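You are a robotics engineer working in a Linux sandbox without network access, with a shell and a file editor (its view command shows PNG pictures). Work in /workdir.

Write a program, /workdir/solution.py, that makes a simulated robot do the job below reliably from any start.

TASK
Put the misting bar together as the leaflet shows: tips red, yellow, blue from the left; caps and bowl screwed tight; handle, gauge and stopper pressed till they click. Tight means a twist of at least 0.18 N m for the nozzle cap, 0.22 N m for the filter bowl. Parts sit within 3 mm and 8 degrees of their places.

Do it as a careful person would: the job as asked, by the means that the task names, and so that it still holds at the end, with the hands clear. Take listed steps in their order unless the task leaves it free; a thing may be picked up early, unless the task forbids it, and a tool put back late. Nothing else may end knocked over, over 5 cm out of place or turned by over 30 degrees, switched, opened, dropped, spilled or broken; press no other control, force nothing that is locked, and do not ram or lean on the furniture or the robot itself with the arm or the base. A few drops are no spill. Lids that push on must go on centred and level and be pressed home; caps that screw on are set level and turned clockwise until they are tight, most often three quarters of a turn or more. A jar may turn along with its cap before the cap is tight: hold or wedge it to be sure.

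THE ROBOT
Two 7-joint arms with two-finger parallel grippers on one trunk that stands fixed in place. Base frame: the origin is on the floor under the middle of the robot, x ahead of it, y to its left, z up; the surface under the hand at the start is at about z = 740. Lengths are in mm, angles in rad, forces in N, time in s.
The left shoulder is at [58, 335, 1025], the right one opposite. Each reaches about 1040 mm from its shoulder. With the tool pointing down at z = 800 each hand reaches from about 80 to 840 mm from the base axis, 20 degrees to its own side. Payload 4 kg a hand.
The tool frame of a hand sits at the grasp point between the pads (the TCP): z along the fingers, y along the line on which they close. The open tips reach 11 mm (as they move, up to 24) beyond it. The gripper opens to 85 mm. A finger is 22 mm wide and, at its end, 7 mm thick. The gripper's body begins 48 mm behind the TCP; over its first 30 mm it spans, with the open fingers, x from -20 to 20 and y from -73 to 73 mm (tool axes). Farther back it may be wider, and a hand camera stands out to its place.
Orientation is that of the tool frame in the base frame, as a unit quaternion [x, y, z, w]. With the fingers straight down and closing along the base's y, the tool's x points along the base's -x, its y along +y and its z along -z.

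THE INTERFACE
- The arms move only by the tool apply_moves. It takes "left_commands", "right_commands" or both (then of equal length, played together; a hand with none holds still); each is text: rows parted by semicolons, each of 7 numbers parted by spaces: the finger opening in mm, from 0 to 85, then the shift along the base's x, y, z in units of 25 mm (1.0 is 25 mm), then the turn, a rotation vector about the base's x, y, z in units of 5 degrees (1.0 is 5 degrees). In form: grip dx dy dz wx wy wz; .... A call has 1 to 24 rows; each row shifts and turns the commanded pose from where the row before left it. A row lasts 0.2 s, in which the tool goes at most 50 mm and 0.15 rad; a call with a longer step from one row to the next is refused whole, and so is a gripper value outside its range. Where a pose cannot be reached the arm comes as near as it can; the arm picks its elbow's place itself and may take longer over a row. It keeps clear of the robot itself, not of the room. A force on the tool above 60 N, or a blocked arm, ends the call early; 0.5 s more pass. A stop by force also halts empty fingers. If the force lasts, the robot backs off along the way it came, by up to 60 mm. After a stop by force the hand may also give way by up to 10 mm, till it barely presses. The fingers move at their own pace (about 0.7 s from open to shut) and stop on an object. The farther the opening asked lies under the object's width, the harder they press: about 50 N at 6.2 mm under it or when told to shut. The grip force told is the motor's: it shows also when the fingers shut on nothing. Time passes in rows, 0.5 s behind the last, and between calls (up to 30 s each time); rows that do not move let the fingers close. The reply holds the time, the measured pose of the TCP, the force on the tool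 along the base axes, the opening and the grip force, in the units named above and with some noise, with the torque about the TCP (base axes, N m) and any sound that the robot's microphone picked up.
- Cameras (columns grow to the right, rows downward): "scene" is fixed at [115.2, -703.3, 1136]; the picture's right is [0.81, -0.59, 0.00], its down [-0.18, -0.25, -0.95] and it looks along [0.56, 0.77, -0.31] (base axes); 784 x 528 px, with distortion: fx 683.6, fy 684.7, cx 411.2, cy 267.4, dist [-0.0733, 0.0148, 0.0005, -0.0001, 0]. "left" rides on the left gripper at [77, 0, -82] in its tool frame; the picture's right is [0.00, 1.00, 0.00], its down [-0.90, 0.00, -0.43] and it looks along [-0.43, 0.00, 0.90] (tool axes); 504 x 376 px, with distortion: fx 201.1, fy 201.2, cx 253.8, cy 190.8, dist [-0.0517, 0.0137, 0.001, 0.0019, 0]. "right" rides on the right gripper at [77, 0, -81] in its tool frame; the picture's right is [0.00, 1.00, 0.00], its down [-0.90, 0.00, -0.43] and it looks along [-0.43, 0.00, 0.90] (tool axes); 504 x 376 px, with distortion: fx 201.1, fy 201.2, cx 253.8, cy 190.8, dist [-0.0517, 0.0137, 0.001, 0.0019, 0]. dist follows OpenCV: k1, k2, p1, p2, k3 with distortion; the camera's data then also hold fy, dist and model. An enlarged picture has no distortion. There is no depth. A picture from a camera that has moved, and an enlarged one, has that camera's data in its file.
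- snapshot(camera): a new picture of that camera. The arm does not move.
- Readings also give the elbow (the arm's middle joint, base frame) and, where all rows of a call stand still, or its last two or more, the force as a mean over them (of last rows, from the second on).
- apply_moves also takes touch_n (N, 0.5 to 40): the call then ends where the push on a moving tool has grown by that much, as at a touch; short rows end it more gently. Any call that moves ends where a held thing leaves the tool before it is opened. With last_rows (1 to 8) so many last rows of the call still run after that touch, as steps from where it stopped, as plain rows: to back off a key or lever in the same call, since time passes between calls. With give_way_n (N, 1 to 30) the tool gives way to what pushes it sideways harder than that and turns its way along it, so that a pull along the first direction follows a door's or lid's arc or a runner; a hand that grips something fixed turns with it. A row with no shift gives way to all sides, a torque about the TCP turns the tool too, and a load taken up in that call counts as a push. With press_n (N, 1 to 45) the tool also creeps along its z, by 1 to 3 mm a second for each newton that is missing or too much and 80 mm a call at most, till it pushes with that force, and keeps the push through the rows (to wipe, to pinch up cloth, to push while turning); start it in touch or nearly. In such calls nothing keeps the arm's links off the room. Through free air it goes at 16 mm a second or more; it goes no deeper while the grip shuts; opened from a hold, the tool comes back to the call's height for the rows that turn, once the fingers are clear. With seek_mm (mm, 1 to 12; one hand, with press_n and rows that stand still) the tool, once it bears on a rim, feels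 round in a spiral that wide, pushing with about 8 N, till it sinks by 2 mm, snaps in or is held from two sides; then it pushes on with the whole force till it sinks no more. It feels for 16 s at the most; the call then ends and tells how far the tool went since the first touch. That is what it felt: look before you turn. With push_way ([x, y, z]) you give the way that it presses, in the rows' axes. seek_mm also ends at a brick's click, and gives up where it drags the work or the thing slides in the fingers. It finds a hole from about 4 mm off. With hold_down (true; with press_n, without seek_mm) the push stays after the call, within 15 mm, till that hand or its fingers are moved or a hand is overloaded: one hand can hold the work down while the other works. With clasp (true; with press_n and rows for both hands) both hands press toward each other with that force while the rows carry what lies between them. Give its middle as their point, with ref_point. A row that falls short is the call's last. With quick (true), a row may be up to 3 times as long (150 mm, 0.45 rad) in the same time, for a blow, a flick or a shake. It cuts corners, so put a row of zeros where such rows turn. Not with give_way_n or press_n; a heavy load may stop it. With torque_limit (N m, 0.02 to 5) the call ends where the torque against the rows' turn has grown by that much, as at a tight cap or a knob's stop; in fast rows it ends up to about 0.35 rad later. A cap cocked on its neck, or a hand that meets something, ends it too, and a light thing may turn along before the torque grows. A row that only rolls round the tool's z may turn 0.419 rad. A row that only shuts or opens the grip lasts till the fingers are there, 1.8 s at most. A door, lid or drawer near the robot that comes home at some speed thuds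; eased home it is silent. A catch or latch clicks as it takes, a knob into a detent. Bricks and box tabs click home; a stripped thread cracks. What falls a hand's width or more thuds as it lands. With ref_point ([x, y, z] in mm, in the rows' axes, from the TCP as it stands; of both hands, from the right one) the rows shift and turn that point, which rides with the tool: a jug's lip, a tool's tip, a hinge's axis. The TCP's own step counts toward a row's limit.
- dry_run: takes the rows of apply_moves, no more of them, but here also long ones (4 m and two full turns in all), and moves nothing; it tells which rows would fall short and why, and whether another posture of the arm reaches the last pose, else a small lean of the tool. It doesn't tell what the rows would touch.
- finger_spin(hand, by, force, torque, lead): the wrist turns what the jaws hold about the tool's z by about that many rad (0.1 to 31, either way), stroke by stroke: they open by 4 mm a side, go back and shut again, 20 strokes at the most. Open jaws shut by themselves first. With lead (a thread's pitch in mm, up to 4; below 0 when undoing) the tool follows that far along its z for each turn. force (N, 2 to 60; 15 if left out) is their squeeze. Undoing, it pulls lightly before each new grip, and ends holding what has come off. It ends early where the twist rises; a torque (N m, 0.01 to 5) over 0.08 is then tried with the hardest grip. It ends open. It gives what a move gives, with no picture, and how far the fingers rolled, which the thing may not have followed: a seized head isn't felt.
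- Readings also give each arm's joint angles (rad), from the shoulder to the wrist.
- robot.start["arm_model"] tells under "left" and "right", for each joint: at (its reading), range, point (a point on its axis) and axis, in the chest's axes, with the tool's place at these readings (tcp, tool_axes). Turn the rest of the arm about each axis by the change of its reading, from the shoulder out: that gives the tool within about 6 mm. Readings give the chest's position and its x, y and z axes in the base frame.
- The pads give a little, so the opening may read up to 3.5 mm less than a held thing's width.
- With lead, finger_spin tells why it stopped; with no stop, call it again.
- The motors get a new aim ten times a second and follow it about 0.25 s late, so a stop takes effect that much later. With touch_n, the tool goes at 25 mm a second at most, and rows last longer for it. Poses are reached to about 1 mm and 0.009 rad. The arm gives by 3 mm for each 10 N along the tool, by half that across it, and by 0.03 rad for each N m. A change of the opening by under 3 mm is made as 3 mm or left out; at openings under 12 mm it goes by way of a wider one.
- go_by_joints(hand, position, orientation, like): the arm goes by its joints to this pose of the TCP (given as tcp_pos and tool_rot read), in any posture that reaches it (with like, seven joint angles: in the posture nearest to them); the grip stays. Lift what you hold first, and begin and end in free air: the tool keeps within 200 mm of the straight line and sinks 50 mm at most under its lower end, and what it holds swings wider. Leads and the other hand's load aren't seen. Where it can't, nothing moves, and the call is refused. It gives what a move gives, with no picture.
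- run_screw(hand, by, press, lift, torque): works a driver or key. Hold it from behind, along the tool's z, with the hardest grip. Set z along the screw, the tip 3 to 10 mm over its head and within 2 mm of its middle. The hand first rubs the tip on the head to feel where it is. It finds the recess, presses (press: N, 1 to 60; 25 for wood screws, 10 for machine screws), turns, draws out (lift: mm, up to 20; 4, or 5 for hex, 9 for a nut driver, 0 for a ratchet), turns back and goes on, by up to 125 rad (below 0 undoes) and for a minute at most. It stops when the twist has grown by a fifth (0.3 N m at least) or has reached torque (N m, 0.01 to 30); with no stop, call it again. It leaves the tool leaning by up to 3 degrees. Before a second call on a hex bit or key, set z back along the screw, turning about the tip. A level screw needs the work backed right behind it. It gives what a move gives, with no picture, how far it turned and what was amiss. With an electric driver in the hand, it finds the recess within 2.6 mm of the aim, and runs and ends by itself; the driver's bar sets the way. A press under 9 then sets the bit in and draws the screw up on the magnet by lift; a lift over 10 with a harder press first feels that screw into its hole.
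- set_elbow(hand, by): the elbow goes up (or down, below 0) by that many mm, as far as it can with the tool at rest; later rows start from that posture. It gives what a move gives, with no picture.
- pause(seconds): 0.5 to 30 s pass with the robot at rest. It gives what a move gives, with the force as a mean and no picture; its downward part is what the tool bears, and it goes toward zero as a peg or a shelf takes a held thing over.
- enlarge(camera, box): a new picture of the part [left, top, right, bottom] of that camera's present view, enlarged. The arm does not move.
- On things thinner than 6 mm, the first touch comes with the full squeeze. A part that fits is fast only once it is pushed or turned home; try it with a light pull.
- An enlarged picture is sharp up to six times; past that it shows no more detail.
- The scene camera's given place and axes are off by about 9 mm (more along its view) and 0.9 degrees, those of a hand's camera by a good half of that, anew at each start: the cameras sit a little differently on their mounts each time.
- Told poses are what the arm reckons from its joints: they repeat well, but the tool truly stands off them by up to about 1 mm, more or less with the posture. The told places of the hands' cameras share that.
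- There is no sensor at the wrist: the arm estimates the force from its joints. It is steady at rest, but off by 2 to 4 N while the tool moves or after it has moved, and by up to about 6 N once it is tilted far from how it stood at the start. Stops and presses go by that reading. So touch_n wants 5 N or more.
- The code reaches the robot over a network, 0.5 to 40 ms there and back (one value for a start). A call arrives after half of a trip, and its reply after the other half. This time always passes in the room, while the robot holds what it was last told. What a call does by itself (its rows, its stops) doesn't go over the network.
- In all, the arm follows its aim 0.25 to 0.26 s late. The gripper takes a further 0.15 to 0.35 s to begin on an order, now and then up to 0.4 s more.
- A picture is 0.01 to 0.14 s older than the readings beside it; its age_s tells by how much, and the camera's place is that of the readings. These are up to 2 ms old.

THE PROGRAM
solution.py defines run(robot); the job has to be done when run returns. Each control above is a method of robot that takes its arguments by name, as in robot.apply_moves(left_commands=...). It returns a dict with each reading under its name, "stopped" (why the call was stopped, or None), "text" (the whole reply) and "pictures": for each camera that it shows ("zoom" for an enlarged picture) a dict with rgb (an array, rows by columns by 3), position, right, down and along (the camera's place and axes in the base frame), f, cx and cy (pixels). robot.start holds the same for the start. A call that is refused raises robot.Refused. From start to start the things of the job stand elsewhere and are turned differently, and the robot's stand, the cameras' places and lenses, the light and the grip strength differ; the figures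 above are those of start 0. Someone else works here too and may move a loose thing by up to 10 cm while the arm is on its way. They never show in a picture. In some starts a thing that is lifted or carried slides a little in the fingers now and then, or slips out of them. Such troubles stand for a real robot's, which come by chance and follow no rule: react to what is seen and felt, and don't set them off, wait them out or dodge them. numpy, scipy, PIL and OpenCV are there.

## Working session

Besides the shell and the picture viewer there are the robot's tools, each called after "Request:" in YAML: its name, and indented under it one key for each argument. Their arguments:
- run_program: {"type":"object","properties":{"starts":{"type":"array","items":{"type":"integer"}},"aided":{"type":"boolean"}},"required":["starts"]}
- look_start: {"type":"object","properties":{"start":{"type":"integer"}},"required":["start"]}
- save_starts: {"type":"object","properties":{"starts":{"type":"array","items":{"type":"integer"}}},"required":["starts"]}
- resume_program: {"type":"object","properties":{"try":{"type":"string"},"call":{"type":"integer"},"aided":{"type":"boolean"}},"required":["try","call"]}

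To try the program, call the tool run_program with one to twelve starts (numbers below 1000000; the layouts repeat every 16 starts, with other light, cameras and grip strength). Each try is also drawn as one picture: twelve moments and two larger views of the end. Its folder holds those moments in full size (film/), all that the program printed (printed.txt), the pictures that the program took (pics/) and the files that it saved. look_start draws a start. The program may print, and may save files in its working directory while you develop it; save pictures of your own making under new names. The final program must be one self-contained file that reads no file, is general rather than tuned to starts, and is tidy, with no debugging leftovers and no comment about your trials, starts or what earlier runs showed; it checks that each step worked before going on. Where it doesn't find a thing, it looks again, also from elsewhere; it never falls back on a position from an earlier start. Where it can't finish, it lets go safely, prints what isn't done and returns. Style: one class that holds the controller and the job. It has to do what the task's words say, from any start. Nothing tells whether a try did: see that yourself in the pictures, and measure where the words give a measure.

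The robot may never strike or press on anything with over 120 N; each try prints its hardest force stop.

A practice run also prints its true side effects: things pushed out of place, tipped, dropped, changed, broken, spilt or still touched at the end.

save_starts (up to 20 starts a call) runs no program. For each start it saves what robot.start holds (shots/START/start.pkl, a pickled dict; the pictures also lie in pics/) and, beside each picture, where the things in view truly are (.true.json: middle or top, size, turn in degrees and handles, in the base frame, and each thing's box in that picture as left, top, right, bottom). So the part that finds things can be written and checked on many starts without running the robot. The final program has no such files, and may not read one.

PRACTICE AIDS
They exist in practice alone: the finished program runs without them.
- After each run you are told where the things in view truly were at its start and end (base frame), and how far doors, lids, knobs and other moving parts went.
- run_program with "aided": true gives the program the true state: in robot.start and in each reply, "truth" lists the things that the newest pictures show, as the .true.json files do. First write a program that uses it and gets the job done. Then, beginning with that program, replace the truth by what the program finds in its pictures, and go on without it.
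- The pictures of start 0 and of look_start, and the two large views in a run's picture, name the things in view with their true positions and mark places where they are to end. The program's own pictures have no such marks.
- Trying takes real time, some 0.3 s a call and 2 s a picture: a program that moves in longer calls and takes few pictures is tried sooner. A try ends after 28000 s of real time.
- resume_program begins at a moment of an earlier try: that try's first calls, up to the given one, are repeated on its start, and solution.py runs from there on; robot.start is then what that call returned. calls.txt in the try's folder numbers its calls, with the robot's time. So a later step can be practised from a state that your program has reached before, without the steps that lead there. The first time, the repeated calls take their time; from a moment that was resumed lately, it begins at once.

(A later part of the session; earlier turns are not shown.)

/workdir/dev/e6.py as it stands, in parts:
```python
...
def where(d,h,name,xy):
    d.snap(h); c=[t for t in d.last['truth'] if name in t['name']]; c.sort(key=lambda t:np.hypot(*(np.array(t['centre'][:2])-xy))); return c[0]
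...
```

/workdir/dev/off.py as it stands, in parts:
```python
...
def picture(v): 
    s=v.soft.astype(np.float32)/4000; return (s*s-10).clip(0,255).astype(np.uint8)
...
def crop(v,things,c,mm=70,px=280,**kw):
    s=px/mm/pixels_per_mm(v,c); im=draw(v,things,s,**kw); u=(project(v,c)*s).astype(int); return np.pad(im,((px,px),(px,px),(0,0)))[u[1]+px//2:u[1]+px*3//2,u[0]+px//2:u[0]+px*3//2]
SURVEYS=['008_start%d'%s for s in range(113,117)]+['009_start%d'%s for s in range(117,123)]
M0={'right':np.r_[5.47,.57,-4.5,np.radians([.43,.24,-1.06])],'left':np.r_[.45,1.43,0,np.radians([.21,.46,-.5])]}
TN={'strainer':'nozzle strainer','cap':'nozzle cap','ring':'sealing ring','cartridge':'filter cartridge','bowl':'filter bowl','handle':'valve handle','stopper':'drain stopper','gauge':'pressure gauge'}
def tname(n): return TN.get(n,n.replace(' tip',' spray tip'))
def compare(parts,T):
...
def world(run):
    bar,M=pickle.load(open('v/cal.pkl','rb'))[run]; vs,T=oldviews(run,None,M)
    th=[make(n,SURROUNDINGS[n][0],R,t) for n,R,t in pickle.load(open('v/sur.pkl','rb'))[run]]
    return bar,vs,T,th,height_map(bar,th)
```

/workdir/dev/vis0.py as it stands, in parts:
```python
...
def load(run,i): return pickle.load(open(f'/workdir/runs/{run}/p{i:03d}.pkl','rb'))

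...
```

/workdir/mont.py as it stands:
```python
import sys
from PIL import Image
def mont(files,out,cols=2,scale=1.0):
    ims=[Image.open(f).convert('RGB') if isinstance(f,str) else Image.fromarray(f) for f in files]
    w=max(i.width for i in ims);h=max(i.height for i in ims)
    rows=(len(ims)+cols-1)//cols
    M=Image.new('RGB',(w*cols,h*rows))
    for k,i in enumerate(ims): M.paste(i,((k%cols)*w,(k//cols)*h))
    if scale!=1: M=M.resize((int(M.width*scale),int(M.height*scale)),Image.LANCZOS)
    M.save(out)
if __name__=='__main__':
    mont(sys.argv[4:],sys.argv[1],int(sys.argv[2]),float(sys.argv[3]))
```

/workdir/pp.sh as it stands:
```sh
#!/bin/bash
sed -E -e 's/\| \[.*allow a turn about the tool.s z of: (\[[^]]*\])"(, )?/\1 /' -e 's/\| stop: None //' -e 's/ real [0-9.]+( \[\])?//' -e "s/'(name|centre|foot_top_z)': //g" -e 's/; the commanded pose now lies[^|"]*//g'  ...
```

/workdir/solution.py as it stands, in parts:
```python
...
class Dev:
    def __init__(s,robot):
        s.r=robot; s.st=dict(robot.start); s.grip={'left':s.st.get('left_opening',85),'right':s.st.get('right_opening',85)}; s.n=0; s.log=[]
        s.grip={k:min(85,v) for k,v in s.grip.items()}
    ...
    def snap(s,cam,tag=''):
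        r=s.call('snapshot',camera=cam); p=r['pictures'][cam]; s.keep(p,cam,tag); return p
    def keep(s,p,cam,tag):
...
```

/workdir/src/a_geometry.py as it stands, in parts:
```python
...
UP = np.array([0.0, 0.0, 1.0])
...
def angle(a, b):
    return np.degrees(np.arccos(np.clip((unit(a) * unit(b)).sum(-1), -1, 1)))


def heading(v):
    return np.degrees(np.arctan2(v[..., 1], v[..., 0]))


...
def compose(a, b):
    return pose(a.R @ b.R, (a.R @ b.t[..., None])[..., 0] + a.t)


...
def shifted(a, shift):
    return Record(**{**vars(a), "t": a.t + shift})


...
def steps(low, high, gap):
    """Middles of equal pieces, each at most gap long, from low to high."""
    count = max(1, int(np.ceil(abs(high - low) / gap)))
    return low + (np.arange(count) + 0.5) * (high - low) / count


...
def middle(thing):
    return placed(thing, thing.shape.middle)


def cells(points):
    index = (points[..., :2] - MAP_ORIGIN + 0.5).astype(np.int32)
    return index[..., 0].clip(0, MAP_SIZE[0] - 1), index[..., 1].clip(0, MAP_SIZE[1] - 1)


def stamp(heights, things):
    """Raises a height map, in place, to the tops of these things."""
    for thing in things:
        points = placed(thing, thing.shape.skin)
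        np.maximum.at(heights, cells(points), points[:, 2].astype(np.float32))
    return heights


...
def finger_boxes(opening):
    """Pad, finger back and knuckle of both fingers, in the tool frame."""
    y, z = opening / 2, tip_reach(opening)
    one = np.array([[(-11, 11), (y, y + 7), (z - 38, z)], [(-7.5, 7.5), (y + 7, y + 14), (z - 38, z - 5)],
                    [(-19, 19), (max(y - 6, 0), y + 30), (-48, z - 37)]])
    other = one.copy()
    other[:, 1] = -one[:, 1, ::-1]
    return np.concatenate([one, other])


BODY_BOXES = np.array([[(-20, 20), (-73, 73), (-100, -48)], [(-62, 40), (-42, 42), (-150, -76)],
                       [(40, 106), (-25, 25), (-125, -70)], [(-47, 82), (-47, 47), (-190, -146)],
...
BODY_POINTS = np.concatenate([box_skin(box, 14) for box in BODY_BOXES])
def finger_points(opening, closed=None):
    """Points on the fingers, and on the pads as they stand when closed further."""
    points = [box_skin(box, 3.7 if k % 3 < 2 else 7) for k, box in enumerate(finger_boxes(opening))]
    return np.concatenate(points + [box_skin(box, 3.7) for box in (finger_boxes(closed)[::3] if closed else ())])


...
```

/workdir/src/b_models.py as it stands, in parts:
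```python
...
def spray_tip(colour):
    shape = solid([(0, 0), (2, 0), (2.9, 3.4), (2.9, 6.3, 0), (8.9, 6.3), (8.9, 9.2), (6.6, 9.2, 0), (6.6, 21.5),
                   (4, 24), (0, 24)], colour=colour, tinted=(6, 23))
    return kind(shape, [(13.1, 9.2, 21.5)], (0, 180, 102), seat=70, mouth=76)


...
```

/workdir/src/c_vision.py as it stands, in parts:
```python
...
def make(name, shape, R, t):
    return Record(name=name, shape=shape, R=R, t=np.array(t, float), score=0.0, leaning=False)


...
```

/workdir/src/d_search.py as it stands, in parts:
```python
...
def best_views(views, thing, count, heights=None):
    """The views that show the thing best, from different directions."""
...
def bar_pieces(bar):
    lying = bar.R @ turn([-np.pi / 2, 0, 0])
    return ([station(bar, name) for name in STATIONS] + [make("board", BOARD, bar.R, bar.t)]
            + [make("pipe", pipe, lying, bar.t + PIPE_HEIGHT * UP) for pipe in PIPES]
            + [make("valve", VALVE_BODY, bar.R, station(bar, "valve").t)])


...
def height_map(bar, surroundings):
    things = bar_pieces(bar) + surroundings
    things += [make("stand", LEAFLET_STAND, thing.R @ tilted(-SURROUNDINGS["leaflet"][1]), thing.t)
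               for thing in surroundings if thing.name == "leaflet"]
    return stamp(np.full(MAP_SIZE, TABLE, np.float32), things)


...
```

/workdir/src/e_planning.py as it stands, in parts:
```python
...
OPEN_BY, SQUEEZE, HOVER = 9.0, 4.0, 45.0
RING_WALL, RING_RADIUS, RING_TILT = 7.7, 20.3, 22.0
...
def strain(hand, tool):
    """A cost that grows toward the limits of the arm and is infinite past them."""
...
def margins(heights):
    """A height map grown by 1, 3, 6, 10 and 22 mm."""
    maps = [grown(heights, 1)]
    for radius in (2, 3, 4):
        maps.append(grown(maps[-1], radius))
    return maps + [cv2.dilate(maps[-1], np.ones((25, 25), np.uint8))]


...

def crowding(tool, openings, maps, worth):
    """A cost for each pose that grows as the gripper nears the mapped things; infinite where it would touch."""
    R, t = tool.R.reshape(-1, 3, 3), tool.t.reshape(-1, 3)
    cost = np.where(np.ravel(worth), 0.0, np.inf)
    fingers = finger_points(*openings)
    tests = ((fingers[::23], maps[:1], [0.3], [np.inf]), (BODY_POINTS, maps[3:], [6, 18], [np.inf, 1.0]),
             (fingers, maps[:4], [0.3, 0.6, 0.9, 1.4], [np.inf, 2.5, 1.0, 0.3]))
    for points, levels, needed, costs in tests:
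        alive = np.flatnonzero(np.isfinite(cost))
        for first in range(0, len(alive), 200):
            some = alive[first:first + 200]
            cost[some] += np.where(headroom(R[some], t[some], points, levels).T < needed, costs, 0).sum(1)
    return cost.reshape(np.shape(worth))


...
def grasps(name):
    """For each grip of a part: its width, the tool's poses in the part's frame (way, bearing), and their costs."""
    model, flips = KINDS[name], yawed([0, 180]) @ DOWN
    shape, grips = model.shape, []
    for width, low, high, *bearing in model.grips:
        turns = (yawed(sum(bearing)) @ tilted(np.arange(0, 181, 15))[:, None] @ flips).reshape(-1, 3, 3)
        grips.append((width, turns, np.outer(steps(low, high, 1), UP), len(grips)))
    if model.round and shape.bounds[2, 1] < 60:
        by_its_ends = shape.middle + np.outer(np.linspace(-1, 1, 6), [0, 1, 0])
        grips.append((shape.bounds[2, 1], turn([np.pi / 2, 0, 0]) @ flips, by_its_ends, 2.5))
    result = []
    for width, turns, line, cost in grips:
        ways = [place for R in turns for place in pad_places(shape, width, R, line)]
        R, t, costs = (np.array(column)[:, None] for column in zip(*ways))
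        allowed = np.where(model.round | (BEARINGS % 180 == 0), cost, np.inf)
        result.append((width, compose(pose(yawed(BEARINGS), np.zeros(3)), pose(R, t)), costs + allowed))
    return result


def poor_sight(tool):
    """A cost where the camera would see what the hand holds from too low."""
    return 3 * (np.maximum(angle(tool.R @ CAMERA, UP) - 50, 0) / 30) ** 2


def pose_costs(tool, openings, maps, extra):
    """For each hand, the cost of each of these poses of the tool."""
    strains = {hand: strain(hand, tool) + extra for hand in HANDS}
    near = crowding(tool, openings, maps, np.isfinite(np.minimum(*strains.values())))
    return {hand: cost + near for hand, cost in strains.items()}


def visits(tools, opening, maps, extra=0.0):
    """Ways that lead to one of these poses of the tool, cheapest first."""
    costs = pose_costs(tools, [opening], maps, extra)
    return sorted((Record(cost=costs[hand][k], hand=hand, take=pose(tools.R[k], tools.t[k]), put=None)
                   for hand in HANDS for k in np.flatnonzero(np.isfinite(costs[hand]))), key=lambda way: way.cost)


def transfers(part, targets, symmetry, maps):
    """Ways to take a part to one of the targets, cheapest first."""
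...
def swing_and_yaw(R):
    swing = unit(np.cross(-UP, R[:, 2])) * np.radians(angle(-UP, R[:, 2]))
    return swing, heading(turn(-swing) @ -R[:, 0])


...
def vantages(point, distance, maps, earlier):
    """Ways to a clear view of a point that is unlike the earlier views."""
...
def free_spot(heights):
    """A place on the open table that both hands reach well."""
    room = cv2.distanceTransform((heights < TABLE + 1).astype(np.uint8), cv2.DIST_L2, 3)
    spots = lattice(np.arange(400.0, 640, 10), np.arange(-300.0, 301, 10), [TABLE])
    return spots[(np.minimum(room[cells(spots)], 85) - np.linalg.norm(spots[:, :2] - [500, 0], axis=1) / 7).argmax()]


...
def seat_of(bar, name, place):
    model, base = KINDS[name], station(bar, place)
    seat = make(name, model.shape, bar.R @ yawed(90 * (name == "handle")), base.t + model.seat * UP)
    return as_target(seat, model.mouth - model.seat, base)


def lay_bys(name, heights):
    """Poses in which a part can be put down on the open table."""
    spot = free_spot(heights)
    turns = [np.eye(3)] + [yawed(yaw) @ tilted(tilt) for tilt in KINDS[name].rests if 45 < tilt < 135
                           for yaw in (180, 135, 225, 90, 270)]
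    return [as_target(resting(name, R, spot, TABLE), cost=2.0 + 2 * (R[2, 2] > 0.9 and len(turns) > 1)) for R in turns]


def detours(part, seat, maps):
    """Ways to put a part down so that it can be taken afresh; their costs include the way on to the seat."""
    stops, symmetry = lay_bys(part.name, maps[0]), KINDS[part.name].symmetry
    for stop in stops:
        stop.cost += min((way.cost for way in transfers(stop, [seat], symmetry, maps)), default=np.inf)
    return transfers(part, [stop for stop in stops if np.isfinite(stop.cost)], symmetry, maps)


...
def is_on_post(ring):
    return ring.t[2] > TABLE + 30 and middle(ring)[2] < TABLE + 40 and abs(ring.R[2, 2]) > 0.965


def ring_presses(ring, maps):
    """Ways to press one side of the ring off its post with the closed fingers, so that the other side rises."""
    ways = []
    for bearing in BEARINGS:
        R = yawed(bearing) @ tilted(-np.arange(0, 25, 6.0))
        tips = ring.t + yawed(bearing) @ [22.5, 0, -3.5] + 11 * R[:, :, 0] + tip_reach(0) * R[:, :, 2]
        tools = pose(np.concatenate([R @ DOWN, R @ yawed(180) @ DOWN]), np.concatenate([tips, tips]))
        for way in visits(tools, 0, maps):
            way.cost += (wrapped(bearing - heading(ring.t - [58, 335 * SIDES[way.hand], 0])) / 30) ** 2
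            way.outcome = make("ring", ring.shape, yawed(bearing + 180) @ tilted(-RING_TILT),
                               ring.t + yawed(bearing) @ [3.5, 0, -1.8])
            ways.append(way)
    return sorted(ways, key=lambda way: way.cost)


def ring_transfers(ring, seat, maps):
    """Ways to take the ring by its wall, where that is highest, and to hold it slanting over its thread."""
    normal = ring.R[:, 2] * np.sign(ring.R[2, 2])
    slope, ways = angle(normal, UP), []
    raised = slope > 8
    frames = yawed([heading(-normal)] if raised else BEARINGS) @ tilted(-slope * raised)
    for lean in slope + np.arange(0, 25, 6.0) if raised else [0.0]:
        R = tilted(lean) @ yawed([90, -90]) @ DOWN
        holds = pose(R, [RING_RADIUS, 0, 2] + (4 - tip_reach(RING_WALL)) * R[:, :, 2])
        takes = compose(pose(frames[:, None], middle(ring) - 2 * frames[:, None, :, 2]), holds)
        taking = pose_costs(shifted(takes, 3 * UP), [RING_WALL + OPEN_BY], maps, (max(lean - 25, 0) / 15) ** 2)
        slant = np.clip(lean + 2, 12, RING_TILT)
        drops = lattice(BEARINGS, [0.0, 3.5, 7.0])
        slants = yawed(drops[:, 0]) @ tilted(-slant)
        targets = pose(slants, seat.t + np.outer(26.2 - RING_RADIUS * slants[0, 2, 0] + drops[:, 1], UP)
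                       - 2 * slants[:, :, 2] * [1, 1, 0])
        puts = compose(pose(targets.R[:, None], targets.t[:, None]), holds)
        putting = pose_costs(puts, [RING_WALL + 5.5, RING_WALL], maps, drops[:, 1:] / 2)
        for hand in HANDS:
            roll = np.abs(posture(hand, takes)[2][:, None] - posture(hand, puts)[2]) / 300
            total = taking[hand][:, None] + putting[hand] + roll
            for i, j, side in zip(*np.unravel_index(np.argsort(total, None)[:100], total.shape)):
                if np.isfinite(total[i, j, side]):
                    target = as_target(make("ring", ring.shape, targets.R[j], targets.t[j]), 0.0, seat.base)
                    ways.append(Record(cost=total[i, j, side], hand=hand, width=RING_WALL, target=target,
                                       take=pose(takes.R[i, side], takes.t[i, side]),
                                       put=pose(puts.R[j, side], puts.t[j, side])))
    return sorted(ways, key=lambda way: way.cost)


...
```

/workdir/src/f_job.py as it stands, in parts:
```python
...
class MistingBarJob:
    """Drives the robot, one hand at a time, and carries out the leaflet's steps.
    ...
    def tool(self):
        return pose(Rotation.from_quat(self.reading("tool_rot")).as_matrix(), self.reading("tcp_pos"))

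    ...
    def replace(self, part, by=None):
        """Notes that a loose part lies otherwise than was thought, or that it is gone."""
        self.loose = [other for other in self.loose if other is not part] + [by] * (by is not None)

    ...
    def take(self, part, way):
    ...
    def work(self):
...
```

```bash
cd /workdir && grep -rh "heard" runs/*/log.txt runs/*/printed.txt | cut -c1-330 | sort | uniq | head -5; grep -rh "push\|press " runs/009_start80/log.txt | head -12 | cut -c1-250; grep -h "reach\|short" runs/*/printed.txt runs/*/log.txt | head -5 | cut -c1-400
```

```text
    open t 40.2 pos [472.8, 496.9, 859.5] F [-1.5, -1.6, 1.0] T [0.14, -0.11, 0.04] open 61.4 0.1 | stop: None | ["left joints allow a turn about the tool's z of: [0.0, -6.283]", 'heard: thud'] real 2.1
    press 22 t 26.1 pos [584.2, 205.8, 823.5] F [-10.6, 1.1, 22.3] T [0.27, -0.29, -0.01] open 15.8 44.0 | stop: None | ["left joints allow a turn about the tool's z of: [4.014, -3.491]", 'heard: snap'] real 5.3
    press 28 t 18.5 pos [586.5, 138.3, 837.7] F [-8.7, 3.0, 25.4] T [0.47, 0.28, 0.11] open 41.4 46.3 | stop: None | ["left joints allow a turn about the tool's z of: [1.047, -6.283]", 'heard: snap'] real 5.2
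right hand would fall short: row 1 (row 1: joint 4 at its end (1 is at the shoulder); short by 312.0 mm and 0.0 rad; no clear posture reaches the last pose from here)
reach 14
    roll t 47.5 pos [582.2, 281.7, 876.4] F [-0.8, -1.9, 0.0] T [0.16, -0.16, -0.06] open 41.4 0.1 | stop: None | ['left hand out of reach, approached as far as the arm can: row 1 (row 1: joint 7 at its end (1 is at the shoulder); short by 0.0 mm and 0.017 rad)', "left joints allow a turn about the tool's z of: [0.0, -6.283]"] real 2.4
reach -2.6561399819987694
0.27187085151672363 every row is in reach
```

```bash
cd /workdir && df -h . | tail -1 && cat > dev/wrap.py <<'E'

# ======================= development wrapper
import os, sys, pickle, time, traceback
np.set_printoptions(precision=1, suppress=True, linewidth=200)
_J = Record(job=None, n=0, truth=[], file=None, metas=[], t0=time.time())
_TN = {'strainer': 'nozzle strainer', 'cap': 'nozzle cap', 'ring': 'sealing ring', 'cartridge': 'filter cartridge', 'bowl': 'filter bowl', 'handle': 'valve handle', 'stopper': 'drain stopper', 'gauge': 'pressure gauge'}
def _fmt(a):
    if isinstance(a, Record):
        if hasattr(a, 'shape') and hasattr(a, 'name'):
            c = middle(a); s = '<%s %s t%.0f h%.0f s%.2f' % (a.name, c, angle(a.R[:, 2], UP), heading(a.R[:, 0]), getattr(a, 'score', 0))
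            T = [t for t in _J.truth if t['name'] == _TN.get(a.name, a.name.replace(' tip', ' spray tip'))]
            if T and a.name in KINDS and a.shape is KINDS[a.name].shape or T and a.shape.span == KINDS[a.name].shape.span:
                t = min(T, key=lambda t: np.linalg.norm(c - t['centre'])); s += ' |err%s t%d y%d' % (c - t['centre'], t['tilt'], t['yaw'])
            return s + '>'
        return '(%s sl%.0f@%.0f yaw%.0f)' % (a.t, angle(a.R[:, 2], -UP), heading(a.R[:, 2]), swing_and_yaw(a.R)[1]) if a.R[2, 2] < .99 else '(%s h%.2f)' % (a.t, heading(a.R[:, 0]))
    if isinstance(a, dict): return str({k: (v[:3], np.degrees(v[3:]).round(2).tolist()) for k, v in a.items()})
    if isinstance(a, list): return '[' + ('\n      ' if len(a) > 2 else ' ').join(map(_fmt, a)) + ']'
    if isinstance(a, float): return '%.2f' % a
    return str(a)
def log(*a):
    j = _J.job
    print('%d %.0fs %s' % (_J.n, j.readings['time'], getattr(j, 'hand', '?')[0]), *map(_fmt, a), file=_J.file)
class Dev(MistingBarJob):
    def call(self, name, **kw):
        _J.n += 1
        try: r = MistingBarJob.call(self, name, **kw)
        except self.robot.Refused as e:
            log('REFUSED', name, str(e)[:300]); raise
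        if r.get('truth') is not None and name in ('snapshot', 'enlarge'):
            names = {(t['name'], *t['centre']) for t in r['truth']}
            _J.truth = (_J.truth if _J.keep else []) + r['truth']
        extra = [l for l in r['text'].split('\n') if l.startswith('heard') or 'out of reach' in l]
        if name != 'dry_run' and (r['stopped'] and 'as much as was asked' not in r['stopped'] or extra): log('  !', name, (r['stopped'] or '')[:90], str(extra)[:250], self.tool())
        return r
    def view(self, picture):
        v = MistingBarJob.view(self, picture); v.n = _J.n
        _J.metas.append(dict(n=_J.n, hand=v.hand, tool=v.tool, blockers=v.blockers, mount=self.mounts[v.hand], gains=self.gains[v.hand], truth=self.readings.get('truth'), joints=v.joints,
                             pic={k: x for k, x in picture.items() if k != 'rgb'}, load=self.load and (self.load.name, self.load.R, self.load.t)))
        return v
    def survey(self):
        _J.keep = True; _J.truth = []; log('SURVEY')
        try: MistingBarJob.survey(self)
        finally: _J.keep = False
    def snapshot_state(self, tag):
        light = lambda t: (t.name, t.R, t.t, getattr(t, 'leaning', False))
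        st = dict(n=_J.n, hand=self.hand, openings=self.openings, mounts=self.mounts, gains=self.gains, snaps=self.snaps, surveys=self.surveys, bar=self.bar, ground=(self.ground * 20).astype(np.uint16),
                  loose=[light(t) for t in self.loose], fitted={k: light(t) for k, t in self.fitted.items()}, done=self.done, lost_at=self.lost_at,
                  first={h: Record(**{k: x for k, x in vars(v).items() if k not in ('soft', 'tones')}) for h, v in self.first_views.items()})
        import gzip
        with gzip.open('state%04d.pkl.gz' % _J.n, 'wb', 1) as f: pickle.dump(st, f)
        pickle.dump(_J.metas, open('metas.pkl', 'wb'))
    def restore(self, robot, path):
        import gzip
        st = pickle.load(gzip.open(path)); self.robot, self.readings, self.load = robot, dict(robot.start), None
        def heavy(n, R, t, l):
            p = make(n, KINDS[n].shape, R, t); p.leaning = l; return p
        for k in ('hand', 'openings', 'mounts', 'gains', 'snaps', 'surveys', 'bar', 'done', 'lost_at'): setattr(self, k, st[k])
        self.ground = st['ground'].astype(np.float32) / 20; self.loose = [heavy(*t) for t in st['loose']]; self.fitted = {k: heavy(*t) for k, t in st['fitted'].items()}
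        self.first_views = st['first']; _J.n = st['n']
        for v in self.first_views.values(): v.soft = np.zeros((376, 504, 3), np.uint16)
    def carry_out(self, name, where):
        if ONLY and where not in ONLY[_J.start % len(ONLY)]: return
        self.snapshot_state(name); log('=== STEP', name, where, 'real %.0f cpu %.0f' % (time.time() - _J.t0, time.process_time()))
        try: MistingBarJob.carry_out(self, name, where)
        except (RuntimeError, self.robot.Refused): raise
        except Exception:
            log('CRASH', traceback.format_exc()); raise RuntimeError('CRASH ' + traceback.format_exc()[-150:])
_print = print
def print(*a, file=None, **k):
    _print(*a, file=_J.file, **k)
    if file is None: _J.said.append(' '.join(map(str, a)))
def run(robot):
    _J.file = open('log.txt', 'w', buffering=1); _J.keep = False; _J.said = []; _J.start = int(os.getcwd().split('start')[-1].split('_')[0])
    job = _J.job = Dev.__new__(Dev)
    try:
        if RESUME: job.restore(robot, RESUME); job.work()
        else: job.__init__(robot); job.run()
    except Exception:
        log('CRASH', traceback.format_exc()); _J.said.append(traceback.format_exc()[-400:])
    pickle.dump(_J.metas, open('metas.pkl', 'wb')); log('END real %.0f cpu %.0f' % (time.time() - _J.t0, time.process_time()))
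    _print('%d mishaps; %s' % (len(_J.said) - 1, _J.said[-1][:400] if not ONLY else ''))
E
cat > build.py <<'E'
import sys,glob
src=''.join(open(f).read() for f in sorted(glob.glob('/workdir/src/*.py')))
if sys.argv[1]=='final':
    src=''.join(l for l in src.splitlines(True) if not l.rstrip().endswith('#DBG'))
else:
    kw=dict(a.split('=',1) for a in sys.argv[2:])
    src+='\nONLY=%s\nRESUME=%r\n'%(kw.get('only','None'),kw.get('resume'))+open('/workdir/dev/wrap.py').read()
compile(src,'solution.py','exec'); open('/workdir/solution.py','w').write(src); print(len(src.splitlines()),'lines')
E
python3 -m pyflakes --version 2>&1 | head -1
cat > t23.py <<'E'
exec(open('dev/off.py').read())
P=pickle.load(open('v/parts.pkl','rb'))
for run in SURVEYS:
    bar,M=pickle.load(open('v/cal.pkl','rb'))[run]
    th=[make(n,SURROUNDINGS[n][0],R,t) for n,R,t in pickle.load(open('v/sur.pkl','rb'))[run]]; H=height_map(bar,th)
    loose=[make(n,KINDS[n].shape,R,t) for n,R,t in P[run]]; fitted=[]; out=[]; t0=time.time()
    for n,pl in STEPS:
        p=[q for q in loose if q.name==n][0]; loose=[q for q in loose if q is not p]; seat=seat_of(bar,n,pl)
        HH=stamp(H.copy(),loose+fitted); maps=margins(HH); tag=''
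        if n=='ring':
            W=ring_presses(p,maps); tag='%s press %s %.1f sl%.0f '%(is_on_post(p),W[0].hand[0],W[0].cost,angle(W[0].take.R[:,2],-UP)); W=ring_transfers(W[0].outcome,seat,maps)
        else:
            W=transfers(p,[seat],KINDS[n].symmetry,maps)
            if not W or W[0].cost>6:
                tag='(%s)'%('%.0f'%W[0].cost if W else '-'); W=sorted(W+detours(p,seat,maps),key=lambda w:w.cost)
                if W and W[0].target.base is None: tag+='STAGE%.0f '%angle(W[0].target.R[:,2],UP)
        if not W or W[0].cost>2.5 or tag: out.append('%s%s %s %.1f %.0f/%.0f'%(tag,n[:4],W[0].hand[0],W[0].cost,angle(W[0].take.R[:,2],-UP),angle(W[0].put.R[:,2],-UP)) if W else '!!'+n)
        fitted.append(seat)
    t1=time.time(); V=vantages(middle(seat),210,maps,[])
    print(run[-3:],'%.0fs %.1f'%(t1-t0,time.time()-t1),len(V),', '.join(out))
E
python3 t23.py
```

```text
/dev/vda        252G  3.1G   79G   4% /
python3.13: No module named pyflakes
113 12s 0.0 304 (10)red  r 9.8 12/90, True press l 4.3 sl12 ring l 3.3 18/18, bowl l 3.7 22/75, (-)STAGE90 stop l 15.4 60/0
114 11s 0.0 356 (14)STAGE102 red  r 11.7 12/12, True press r 7.0 sl18 ring r 3.7 18/18, bowl l 2.7 16/75, (10)STAGE90 stop r 6.4 0/0
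115 10s 0.0 420 !!red tip, True press l 7.6 sl6 ring l 3.5 12/12, bowl l 2.7 17/75, gaug l 2.5 15/15, !!stopper
116 8s 0.0 493 True press l 4.7 sl0 ring l 3.4 18/18, bowl l 5.5 15/90, stop r 4.0 15/75
117 9s 0.0 389 True press l 8.5 sl12 ring l 3.2 18/18, bowl r 3.6 31/60, (17)STAGE90 stop l 9.4 30/15
118 7s 0.0 358 True press l 4.4 sl6 ring l 3.5 12/12, bowl l 2.5 35/60, stop l 5.3 15/75
119 10s 0.0 372 True press l 5.8 sl0 ring l 3.5 12/12, (-)STAGE90 stop r 6.7 15/15
120 9s 0.0 452 yell r 3.7 18/30, (7)blue r 6.8 12/90, True press l 4.5 sl6 ring l 3.5 12/12, stop r 4.5 15/75
121 9s 0.0 366 red  r 3.5 15/15, (6)cap l 6.0 30/30, True press l 4.3 sl12 ring l 3.2 18/18, stop r 4.0 15/75
122 9s 0.0 458 stra r 3.8 45/45, True press l 4.0 sl12 ring l 3.5 12/12, bowl l 2.7 16/75, (-)STAGE90 stop l 6.7 15/15
```

```bash
cd /workdir && cat > t24.py <<'E'
exec(open('dev/off.py').read())
P=pickle.load(open('v/parts.pkl','rb'))
run=SURVEYS[2]
bar,M=pickle.load(open('v/cal.pkl','rb'))[run]
th=[make(n,SURROUNDINGS[n][0],R,t) for n,R,t in pickle.load(open('v/sur.pkl','rb'))[run]]; H=height_map(bar,th)
loose=[make(n,KINDS[n].shape,R,t) for n,R,t in P[run]]; fitted=[]
print([(p.name,middle(p).round(),round(angle(p.R[:,2],UP)),round(heading(p.R[:,2]))) for p in loose if p.name in('red tip','stopper')], bar.t, heading(bar.R[:,0]))
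for n,pl in STEPS:
    p=[q for q in loose if q.name==n][0]; loose=[q for q in loose if q is not p]; seat=seat_of(bar,n,pl)
    if n in('red tip','stopper'):
        HH=stamp(H.copy(),loose+fitted); maps=margins(HH); print(n,'free',free_spot(HH))
        width,holds,costs=grasps(n)[0]
        al=angle(holds.R[:,0,:,2],-UP).round()
        take=compose(p,holds); askew=np.abs(take.R[...,2,1]); tk=pose_costs(take,[width+9],maps,np.where(askew>.45,np.inf,costs))
        put=compose(seat,holds); pt=pose_costs(put,[width+9,width],maps,poor_sight(put))
        lb=lay_bys(n,HH)[1]; t2=compose(lb,holds); tl=pose_costs(t2,[width+9],maps,np.where(np.abs(t2.R[...,2,1])>.45,np.inf,costs))
        for a in np.unique(al):
            k=al==a; print(a,k.sum(),'take',[tk[h][k].min().round(1) for h in HANDS],'layby',[tl[h][k].min().round(1) for h in HANDS],'put',[pt[h][k].min().round(1) for h in HANDS],'strain',[(strain(h,put)+poor_sight(put))[k].min().round(1) for h in HANDS])
    fitted.append(seat)
E
python3 t24.py | sed 's/np.float64//g'
```

```text
[('stopper', array([701.,  68., 747.]), 90, -151), ('red tip', array([ 597., -271.,  748.]), 102, 111)] [ 613.48 -222.13  740.  ] -1.6935344597721265
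red tip free [480. -60. 740.]
0.0 42 take [(inf), (inf)] layby [(inf), (inf)] put [(0.0), (0.0)] strain [(0.0), (0.0)]
15.0 42 take [(inf), (inf)] layby [(inf), (inf)] put [(0.1), (0.1)] strain [(0.1), (0.1)]
30.0 36 take [(inf), (inf)] layby [(inf), (inf)] put [(0.2), (0.2)] strain [(0.2), (0.2)]
45.0 12 take [(inf), (inf)] layby [(inf), (inf)] put [(0.6), (0.6)] strain [(0.6), (0.6)]
60.0 12 take [(inf), (inf)] layby [(inf), (inf)] put [(1.0), (1.0)] strain [(1.0), (1.0)]
75.0 10 take [(inf), (inf)] layby [(inf), (inf)] put [(2.6), (2.7)] strain [(1.9), (1.9)]
90.0 12 take [(inf), (inf)] layby [(1.3), (1.3)] put [(5.4), (6.1)] strain [(3.7), (3.6)]
105.0 6 take [(inf), (inf)] layby [(1.5), (1.5)] put [(inf), (inf)] strain [(7.5), (8.4)]
120.0 6 take [(inf), (inf)] layby [(1.6), (1.6)] put [(inf), (inf)] strain [(inf), (inf)]
stopper free [490.   0. 740.]
0.0 42 take [(inf), (inf)] layby [(inf), (inf)] put [(inf), (0.0)] strain [(inf), (0.0)]
15.0 42 take [(inf), (inf)] layby [(inf), (inf)] put [(1.0), (0.1)] strain [(1.0), (0.1)]
30.0 42 take [(inf), (inf)] layby [(5.7), (5.7)] put [(0.3), (0.2)] strain [(0.3), (0.2)]
45.0 42 take [(inf), (inf)] layby [(2.7), (2.7)] put [(0.8), (0.6)] strain [(0.6), (0.6)]
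60.0 42 take [(inf), (inf)] layby [(1.1), (1.1)] put [(1.5), (1.0)] strain [(1.0), (1.0)]
75.0 42 take [(inf), (inf)] layby [(0.1), (0.1)] put [(2.4), (1.9)] strain [(1.9), (1.9)]
90.0 42 take [(inf), (inf)] layby [(0.0), (0.0)] put [(4.2), (3.8)] strain [(4.0), (3.8)]
105.0 42 take [(inf), (inf)] layby [(0.1), (0.1)] put [(inf), (inf)] strain [(7.8), (38.4)]
120.0 42 take [(inf), (inf)] layby [(2.3), (2.3)] put [(inf), (inf)] strain [(inf), (inf)]
135.0 42 take [(inf), (inf)] layby [(inf), (inf)] put [(inf), (inf)] strain [(inf), (inf)]
150.0 42 take [(inf), (inf)] layby [(inf), (inf)] put [(inf), (inf)] strain [(inf), (inf)]
165.0 42 take [(inf), (inf)] layby [(inf), (inf)] put [(inf), (inf)] strain [(inf), (inf)]
180.0 42 take [(inf), (inf)] layby [(inf), (inf)] put [(inf), (inf)] strain [(inf), (inf)]
```

```bash
cd /workdir && cat > t25.py <<'E'
exec(open('dev/off.py').read())
P=pickle.load(open('v/parts.pkl','rb'))
run=SURVEYS[2]
bar,vs,T,th,H=world(run)
loose=[make(n,KINDS[n].shape,R,t) for n,R,t in P[run]]
ims=[]
HH=stamp(H.copy(),loose)
for n in('red tip','stopper'):
    p=[q for q in loose if q.name==n][0]; c=middle(p); i,j=cells(c)
    im=((HH[i-50:i+50,j-50:j+50]-740)*5).clip(0,255).astype(np.uint8)[::-1,::-1]; ims.append(cv2.cvtColor(cv2.resize(im,(400,400),interpolation=0),cv2.COLOR_GRAY2RGB))
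    v=best_views(vs,p,1)[0]; ims.append(crop(v,[p]+th+bar_pieces(bar),c,100,400))
from PIL import Image; Image.fromarray(np.hstack(ims)).save('v/x.png')
E
python3 t25.py
```

```text
(no output)
```

View /workdir/v/x.png

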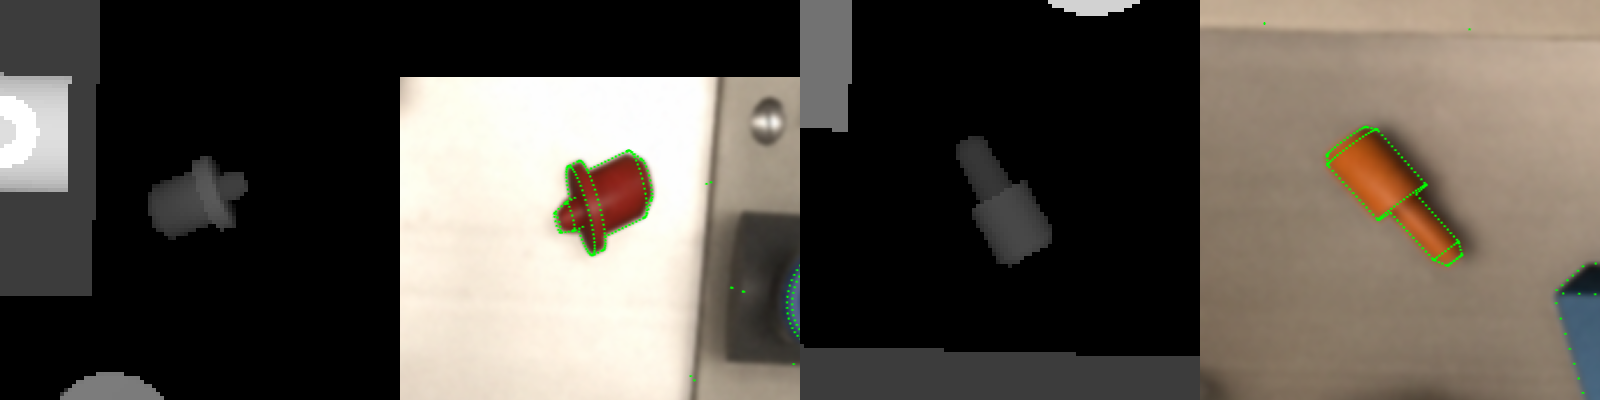

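```bash
cd /workdir && python3 - <<'E'
p='src/a_geometry.py'; s=open(p).read()
s=s.replace('''"""Pad, finger back and knuckle of both fingers, in the tool frame."""''','''"""Pad, finger back, knuckle and outer link of both fingers, in the tool frame."""''')
s=s.replace('''[(-19, 19), (max(y - 6, 0), y + 30), (-48, z - 37)]])''','''[(-19, 19), (max(y - 6, 0), y + 30), (-56, z - 37)], [(-14, 14), (y + 30, y / 2 + 52), (-56, z - 50)]])''')
s=s.replace("[[(-20, 20), (-73, 73), (-100, -48)],","[[(-20, 20), (-68, 68), (-100, -56)],")
s=s.replace("if k % 3 < 2 else 7","if k % 4 < 2 else 7").replace("finger_boxes(closed)[::3]","finger_boxes(closed)[::4]")
open(p,'w').write(s)
p='src/b_models.py'; s=open(p).read()
s=s.replace("[(13.1, 9.2, 21.5)]","[(13.1, 9.2, 21.5), (17.7, 6.3, 9.2)]")
open(p,'w').write(s)
p='src/e_planning.py'; s=open(p).read()
s=s.replace("np.outer(steps(low, high, 1), UP), len(grips))","np.outer(steps(low, high, min(1, (high - low) / 7)), UP), 1.5 * len(grips))")
s=s.replace("(BODY_POINTS, maps[3:], [6, 18], [np.inf, 1.0])","(BODY_POINTS, maps[2:], [4, 8, 18], [np.inf, 1.5, 0.7])")
s=s.replace("pose_costs(shifted(takes, 3 * UP), [RING_WALL + OPEN_BY], maps, (max(lean - 25, 0) / 15) ** 2)","pose_costs(shifted(takes, (3 + 5 * raised) * UP), [RING_WALL + OPEN_BY], maps,\n                            raised * ((lean - 26) / 15) ** 2)")
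s=s.replace("for way in visits(tools, 0, maps):\n","for way in visits(shifted(tools, 7 * UP), 0, maps):\n            way.take = shifted(way.take, -7 * UP)\n")
open(p,'w').write(s)
E
python3 t23.py
```

```text
113 17s 0.0 306 (9)red  r 9.5 12/90, True press l 0.1 sl12 ring l 3.1 18/18, bowl l 3.7 22/75, (-)STAGE90 stop l 15.1 60/0
114 15s 0.0 356 (12)STAGE102 red  r 11.4 12/12, True press r 0.5 sl24 ring r 3.1 18/18, bowl l 2.7 16/75, hand r 2.5 14/15, (10)STAGE90 stop r 6.4 0/0
115 13s 0.0 421 (-)STAGE102 red  r 10.8 18/18, True press l 0.1 sl12 ring l 3.1 18/18, bowl l 2.7 17/75, gaug l 2.5 15/15, (10)STAGE90 stop l 7.0 0/0
116 10s 0.0 493 True press l 0.0 sl0 ring l 3.1 18/18, bowl l 5.5 15/90, stop r 4.0 15/75
117 11s 0.0 389 True press l 0.1 sl12 ring l 3.1 18/18, bowl r 3.6 31/60, (17)STAGE90 stop l 9.4 30/15
118 9s 0.0 358 True press l 0.1 sl6 ring l 3.1 18/18, bowl l 2.5 35/60, stop l 5.3 15/75
119 12s 0.0 372 True press l 0.0 sl6 ring l 3.1 18/18, (8)STAGE90 stop r 6.7 15/15
120 11s 0.0 452 yell r 3.6 11/30, (7)blue r 6.9 12/90, True press l 0.3 sl6 ring l 3.1 18/18, hand l 2.6 1/0, stop r 4.5 15/75
121 8s 0.0 368 red  r 2.7 15/15, cap l 4.2 15/15, True press l 0.1 sl12 ring l 3.1 18/18, hand l 2.8 31/30, stop r 4.0 15/75
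122 12s 0.0 458 stra r 3.8 45/45, True press l 0.0 sl12 ring l 3.2 18/18, bowl l 2.7 16/75, (12)STAGE90 stop l 6.7 15/15
```

```bash
cd /workdir && python3 - <<'E'
p='src/e_planning.py'; s=open(p).read()
s=s.replace("raised * ((lean - 26) / 15) ** 2)","raised * ((lean - 24) / 11) ** 2)")
s=s.replace("putting = pose_costs(puts, [RING_WALL + 5.5, RING_WALL], maps, drops[:, 1:] / 2)","putting = pose_costs(shifted(puts, 4 * UP), [RING_WALL + 5.5, RING_WALL], maps, drops[:, 1:])")
open(p,'w').write(s)
E
python3 t23.py | grep -o "ring . [0-9.]* [0-9/]*" | paste -s; python3 build.py dev "only=[{'n':['nozzle 1'],'m':['nozzle 2'],'o':['nozzle 3'],'f':['filter'],'c':['valve','gauge','drain']}[k] for k in 'nnfcfcmnonncfnnf']"
```

```text
ring l 2.2 12/12	ring r 2.6 18/18	ring l 2.2 12/12	ring l 2.2 12/12	ring l 2.2 12/12	ring l 2.2 12/12	ring l 2.2 12/12	ring l 2.2 12/12	ring l 2.2 12/12	ring l 2.2 12/12
1849 lines
```

Request:
run_program:
  starts: [1600,1602,1605]
  aided: true

```text
start 1600: the program ran to its end; ended at 80 s after 93 calls; force stops 0; side effects: none; picture: runs/013_start1600/film.png
truly, at the start (base frame, mm): nozzle strainer middle [543.0, -130.0, 754.0], turned -3.0 degrees; nozzle strainer middle [856.0, -126.0, 754.0], turned 141.0 degrees; nozzle strainer middle [383.0, -138.0, 754.0], turned -40.0 degrees; red spray tip middle [645.0, -151.0, 752.0], turned -160.0 degrees; yellow spray tip middle [615.0, 6.0, 764.0], turned -42.0 degrees; blue spray tip middle [611.0, -242.0, 752.0], turned -110.0 degrees; sealing ring middle [706.0, 384.0, 776.0], turned -93.0 degrees; filter cartridge middle [441.0, 227.0, 769.0], turned 106.0 degrees; nozzle cap middle [434.0, -225.0, 752.0], turned 179.0 degrees; nozzle cap middle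 [667.0, -343.0, 752.0], turned -79.0 degrees; nozzle cap middle [485.0, 52.0, 752.0], turned -56.0 degrees; filter bowl middle [499.0, 581.0, 764.0], turned 80.0 degrees; valve handle middle [786.0, 223.0, 749.0], turned -148.0 degrees; pressure gauge middle [493.0, 350.0, 761.0], turned -75.0 degrees; drain stopper middle [495.0, 272.0, 747.0], turned -161.0 degrees; gauge holder middle [703.0, 316.0, 758.0], turned -93.0 degrees
truly, at the end (base frame, mm): nozzle strainer middle [543.0, -130.0, 754.0], turned -3.0 degrees; nozzle strainer middle [856.0, -126.0, 754.0], turned 141.0 degrees; nozzle strainer middle [383.0, -138.0, 754.0], turned -40.0 degrees; red spray tip middle [645.0, -151.0, 752.0], turned -160.0 degrees; yellow spray tip middle [615.0, 6.0, 764.0], turned -42.0 degrees; blue spray tip middle [611.0, -242.0, 752.0], turned -110.0 degrees; sealing ring middle [706.0, 384.0, 776.0], turned -93.0 degrees; filter cartridge middle [441.0, 227.0, 769.0], turned 106.0 degrees; nozzle cap middle [434.0, -225.0, 752.0], turned 179.0 degrees; nozzle cap middle [667.0, -343.0, 752.0], turned -79.0 degrees; nozzle cap middle [485.0, 52.0, 752.0], turned -56.0 degrees; filter bowl middle [499.0, 581.0, 764.0], turned 80.0 degrees; valve handle middle [786.0, 223.0, 749.0], turned -148.0 degrees; pressure gauge middle [493.0, 350.0, 761.0], turned -75.0 degrees; drain stopper middle [495.0, 272.0, 747.0], turned -161.0 degrees
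1 mishaps;

start 1602: the program ran to its end; ended at 84 s after 94 calls; force stops 0; side effects: none; picture: runs/013_start1602/film.png
truly, at the start (base frame, mm): nozzle strainer middle [440.0, -307.0, 754.0], turned -132.0 degrees; nozzle strainer middle [457.0, -539.0, 754.0], turned -168.0 degrees; nozzle strainer middle [772.0, -212.0, 754.0], turned 126.0 degrees; red spray tip middle [760.0, -424.0, 748.0], turned 82.0 degrees; yellow spray tip middle [765.0, -341.0, 752.0], turned -142.0 degrees; blue spray tip middle [665.0, -525.0, 752.0], turned 88.0 degrees; sealing ring middle [754.0, 4.0, 776.0], turned -91.0 degrees; filter cartridge middle [493.0, 52.0, 769.0], turned 114.0 degrees; nozzle cap middle [468.0, -199.0, 752.0], turned -59.0 degrees; nozzle cap middle [537.0, -427.0, 752.0], turned 3.0 degrees; nozzle cap middle [735.0, -506.0, 752.0], turned -162.0 degrees; filter bowl middle [541.0, 242.0, 764.0], turned 55.0 degrees; valve handle middle [648.0, -186.0, 749.0], turned 172.0 degrees; pressure gauge middle [662.0, -91.0, 761.0], turned 170.0 degrees; drain stopper middle [701.0, -238.0, 747.0], turned 136.0 degrees; green spray tip middle [632.0, -348.0, 770.0], turned -99.0 degrees
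truly, at the end (base frame, mm): nozzle strainer middle [440.0, -307.0, 754.0], turned -132.0 degrees; nozzle strainer middle [457.0, -539.0, 754.0], turned -168.0 degrees; nozzle strainer middle [772.0, -212.0, 754.0], turned 126.0 degrees; red spray tip middle [760.0, -424.0, 748.0], turned 82.0 degrees; yellow spray tip middle [765.0, -341.0, 752.0], turned -142.0 degrees; blue spray tip middle [665.0, -525.0, 752.0], turned 88.0 degrees; sealing ring middle [754.0, 4.0, 776.0], turned -91.0 degrees; filter cartridge middle [493.0, 52.0, 769.0], turned 114.0 degrees; nozzle cap middle [468.0, -199.0, 752.0], turned -59.0 degrees; nozzle cap middle [537.0, -427.0, 752.0], turned 3.0 degrees; nozzle cap middle [735.0, -506.0, 752.0], turned -162.0 degrees; filter bowl middle [541.0, 242.0, 764.0], turned 55.0 degrees; valve handle middle [648.0, -186.0, 749.0], turned 172.0 degrees; pressure gauge middle [662.0, -91.0, 761.0], turned 170.0 degrees; drain stopper middle [701.0, -238.0, 747.0], turned 136.0 degrees; green spray tip middle [632.0, -348.0, 770.0], turned -99.0 degrees
1 mishaps;

start 1605: the program ran to its end; ended at 97 s after 105 calls; force stops 0; side effects: none; picture: runs/013_start1605/film.png
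truly, at the start (base frame, mm): nozzle strainer middle [828.0, -152.0, 754.0], turned 24.0 degrees; nozzle strainer middle [493.0, 14.0, 754.0], turned -77.0 degrees; nozzle strainer middle [674.0, -273.0, 754.0], turned 127.0 degrees; red spray tip middle [693.0, -197.0, 752.0], turned 124.0 degrees; yellow spray tip middle [682.0, -63.0, 752.0], turned 93.0 degrees; blue spray tip middle [856.0, -215.0, 752.0], turned -146.0 degrees; sealing ring middle [729.0, 277.0, 776.0], turned -106.0 degrees; filter cartridge middle [471.0, 333.0, 769.0], turned 22.0 degrees; nozzle cap middle [771.0, -384.0, 752.0], turned 64.0 degrees; nozzle cap middle [566.0, -348.0, 752.0], turned -146.0 degrees; nozzle cap middle [624.0, -328.0, 752.0], turned 109.0 degrees; filter bowl middle [375.0, 186.0, 764.0], turned -141.0 degrees; valve handle middle [553.0, 352.0, 749.0], turned 127.0 degrees; pressure gauge middle [491.0, 136.0, 761.0], turned 152.0 degrees; drain stopper middle [809.0, 62.0, 747.0], turned -129.0 degrees; gauge holder middle [710.0, 211.0, 758.0], turned -106.0 degrees
truly, at the end (base frame, mm): nozzle strainer middle [828.0, -152.0, 754.0], turned 24.0 degrees; nozzle strainer middle [493.0, 14.0, 754.0], turned -77.0 degrees; nozzle strainer middle [674.0, -273.0, 754.0], turned 127.0 degrees; red spray tip middle [693.0, -197.0, 752.0], turned 124.0 degrees; yellow spray tip middle [682.0, -63.0, 752.0], turned 93.0 degrees; blue spray tip middle [856.0, -215.0, 752.0], turned -146.0 degrees; sealing ring middle [729.0, 277.0, 776.0], turned -106.0 degrees; filter cartridge middle [471.0, 333.0, 769.0], turned 22.0 degrees; nozzle cap middle [771.0, -384.0, 752.0], turned 64.0 degrees; nozzle cap middle [566.0, -348.0, 752.0], turned -146.0 degrees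; nozzle cap middle [624.0, -328.0, 752.0], turned 109.0 degrees; filter bowl middle [375.0, 186.0, 764.0], turned -141.0 degrees; valve handle middle [553.0, 352.0, 749.0], turned 127.0 degrees; pressure gauge middle [491.0, 136.0, 761.0], turned 152.0 degrees; drain stopper middle [809.0, 62.0, 747.0], turned -129.0 degrees
3 mishaps;
```

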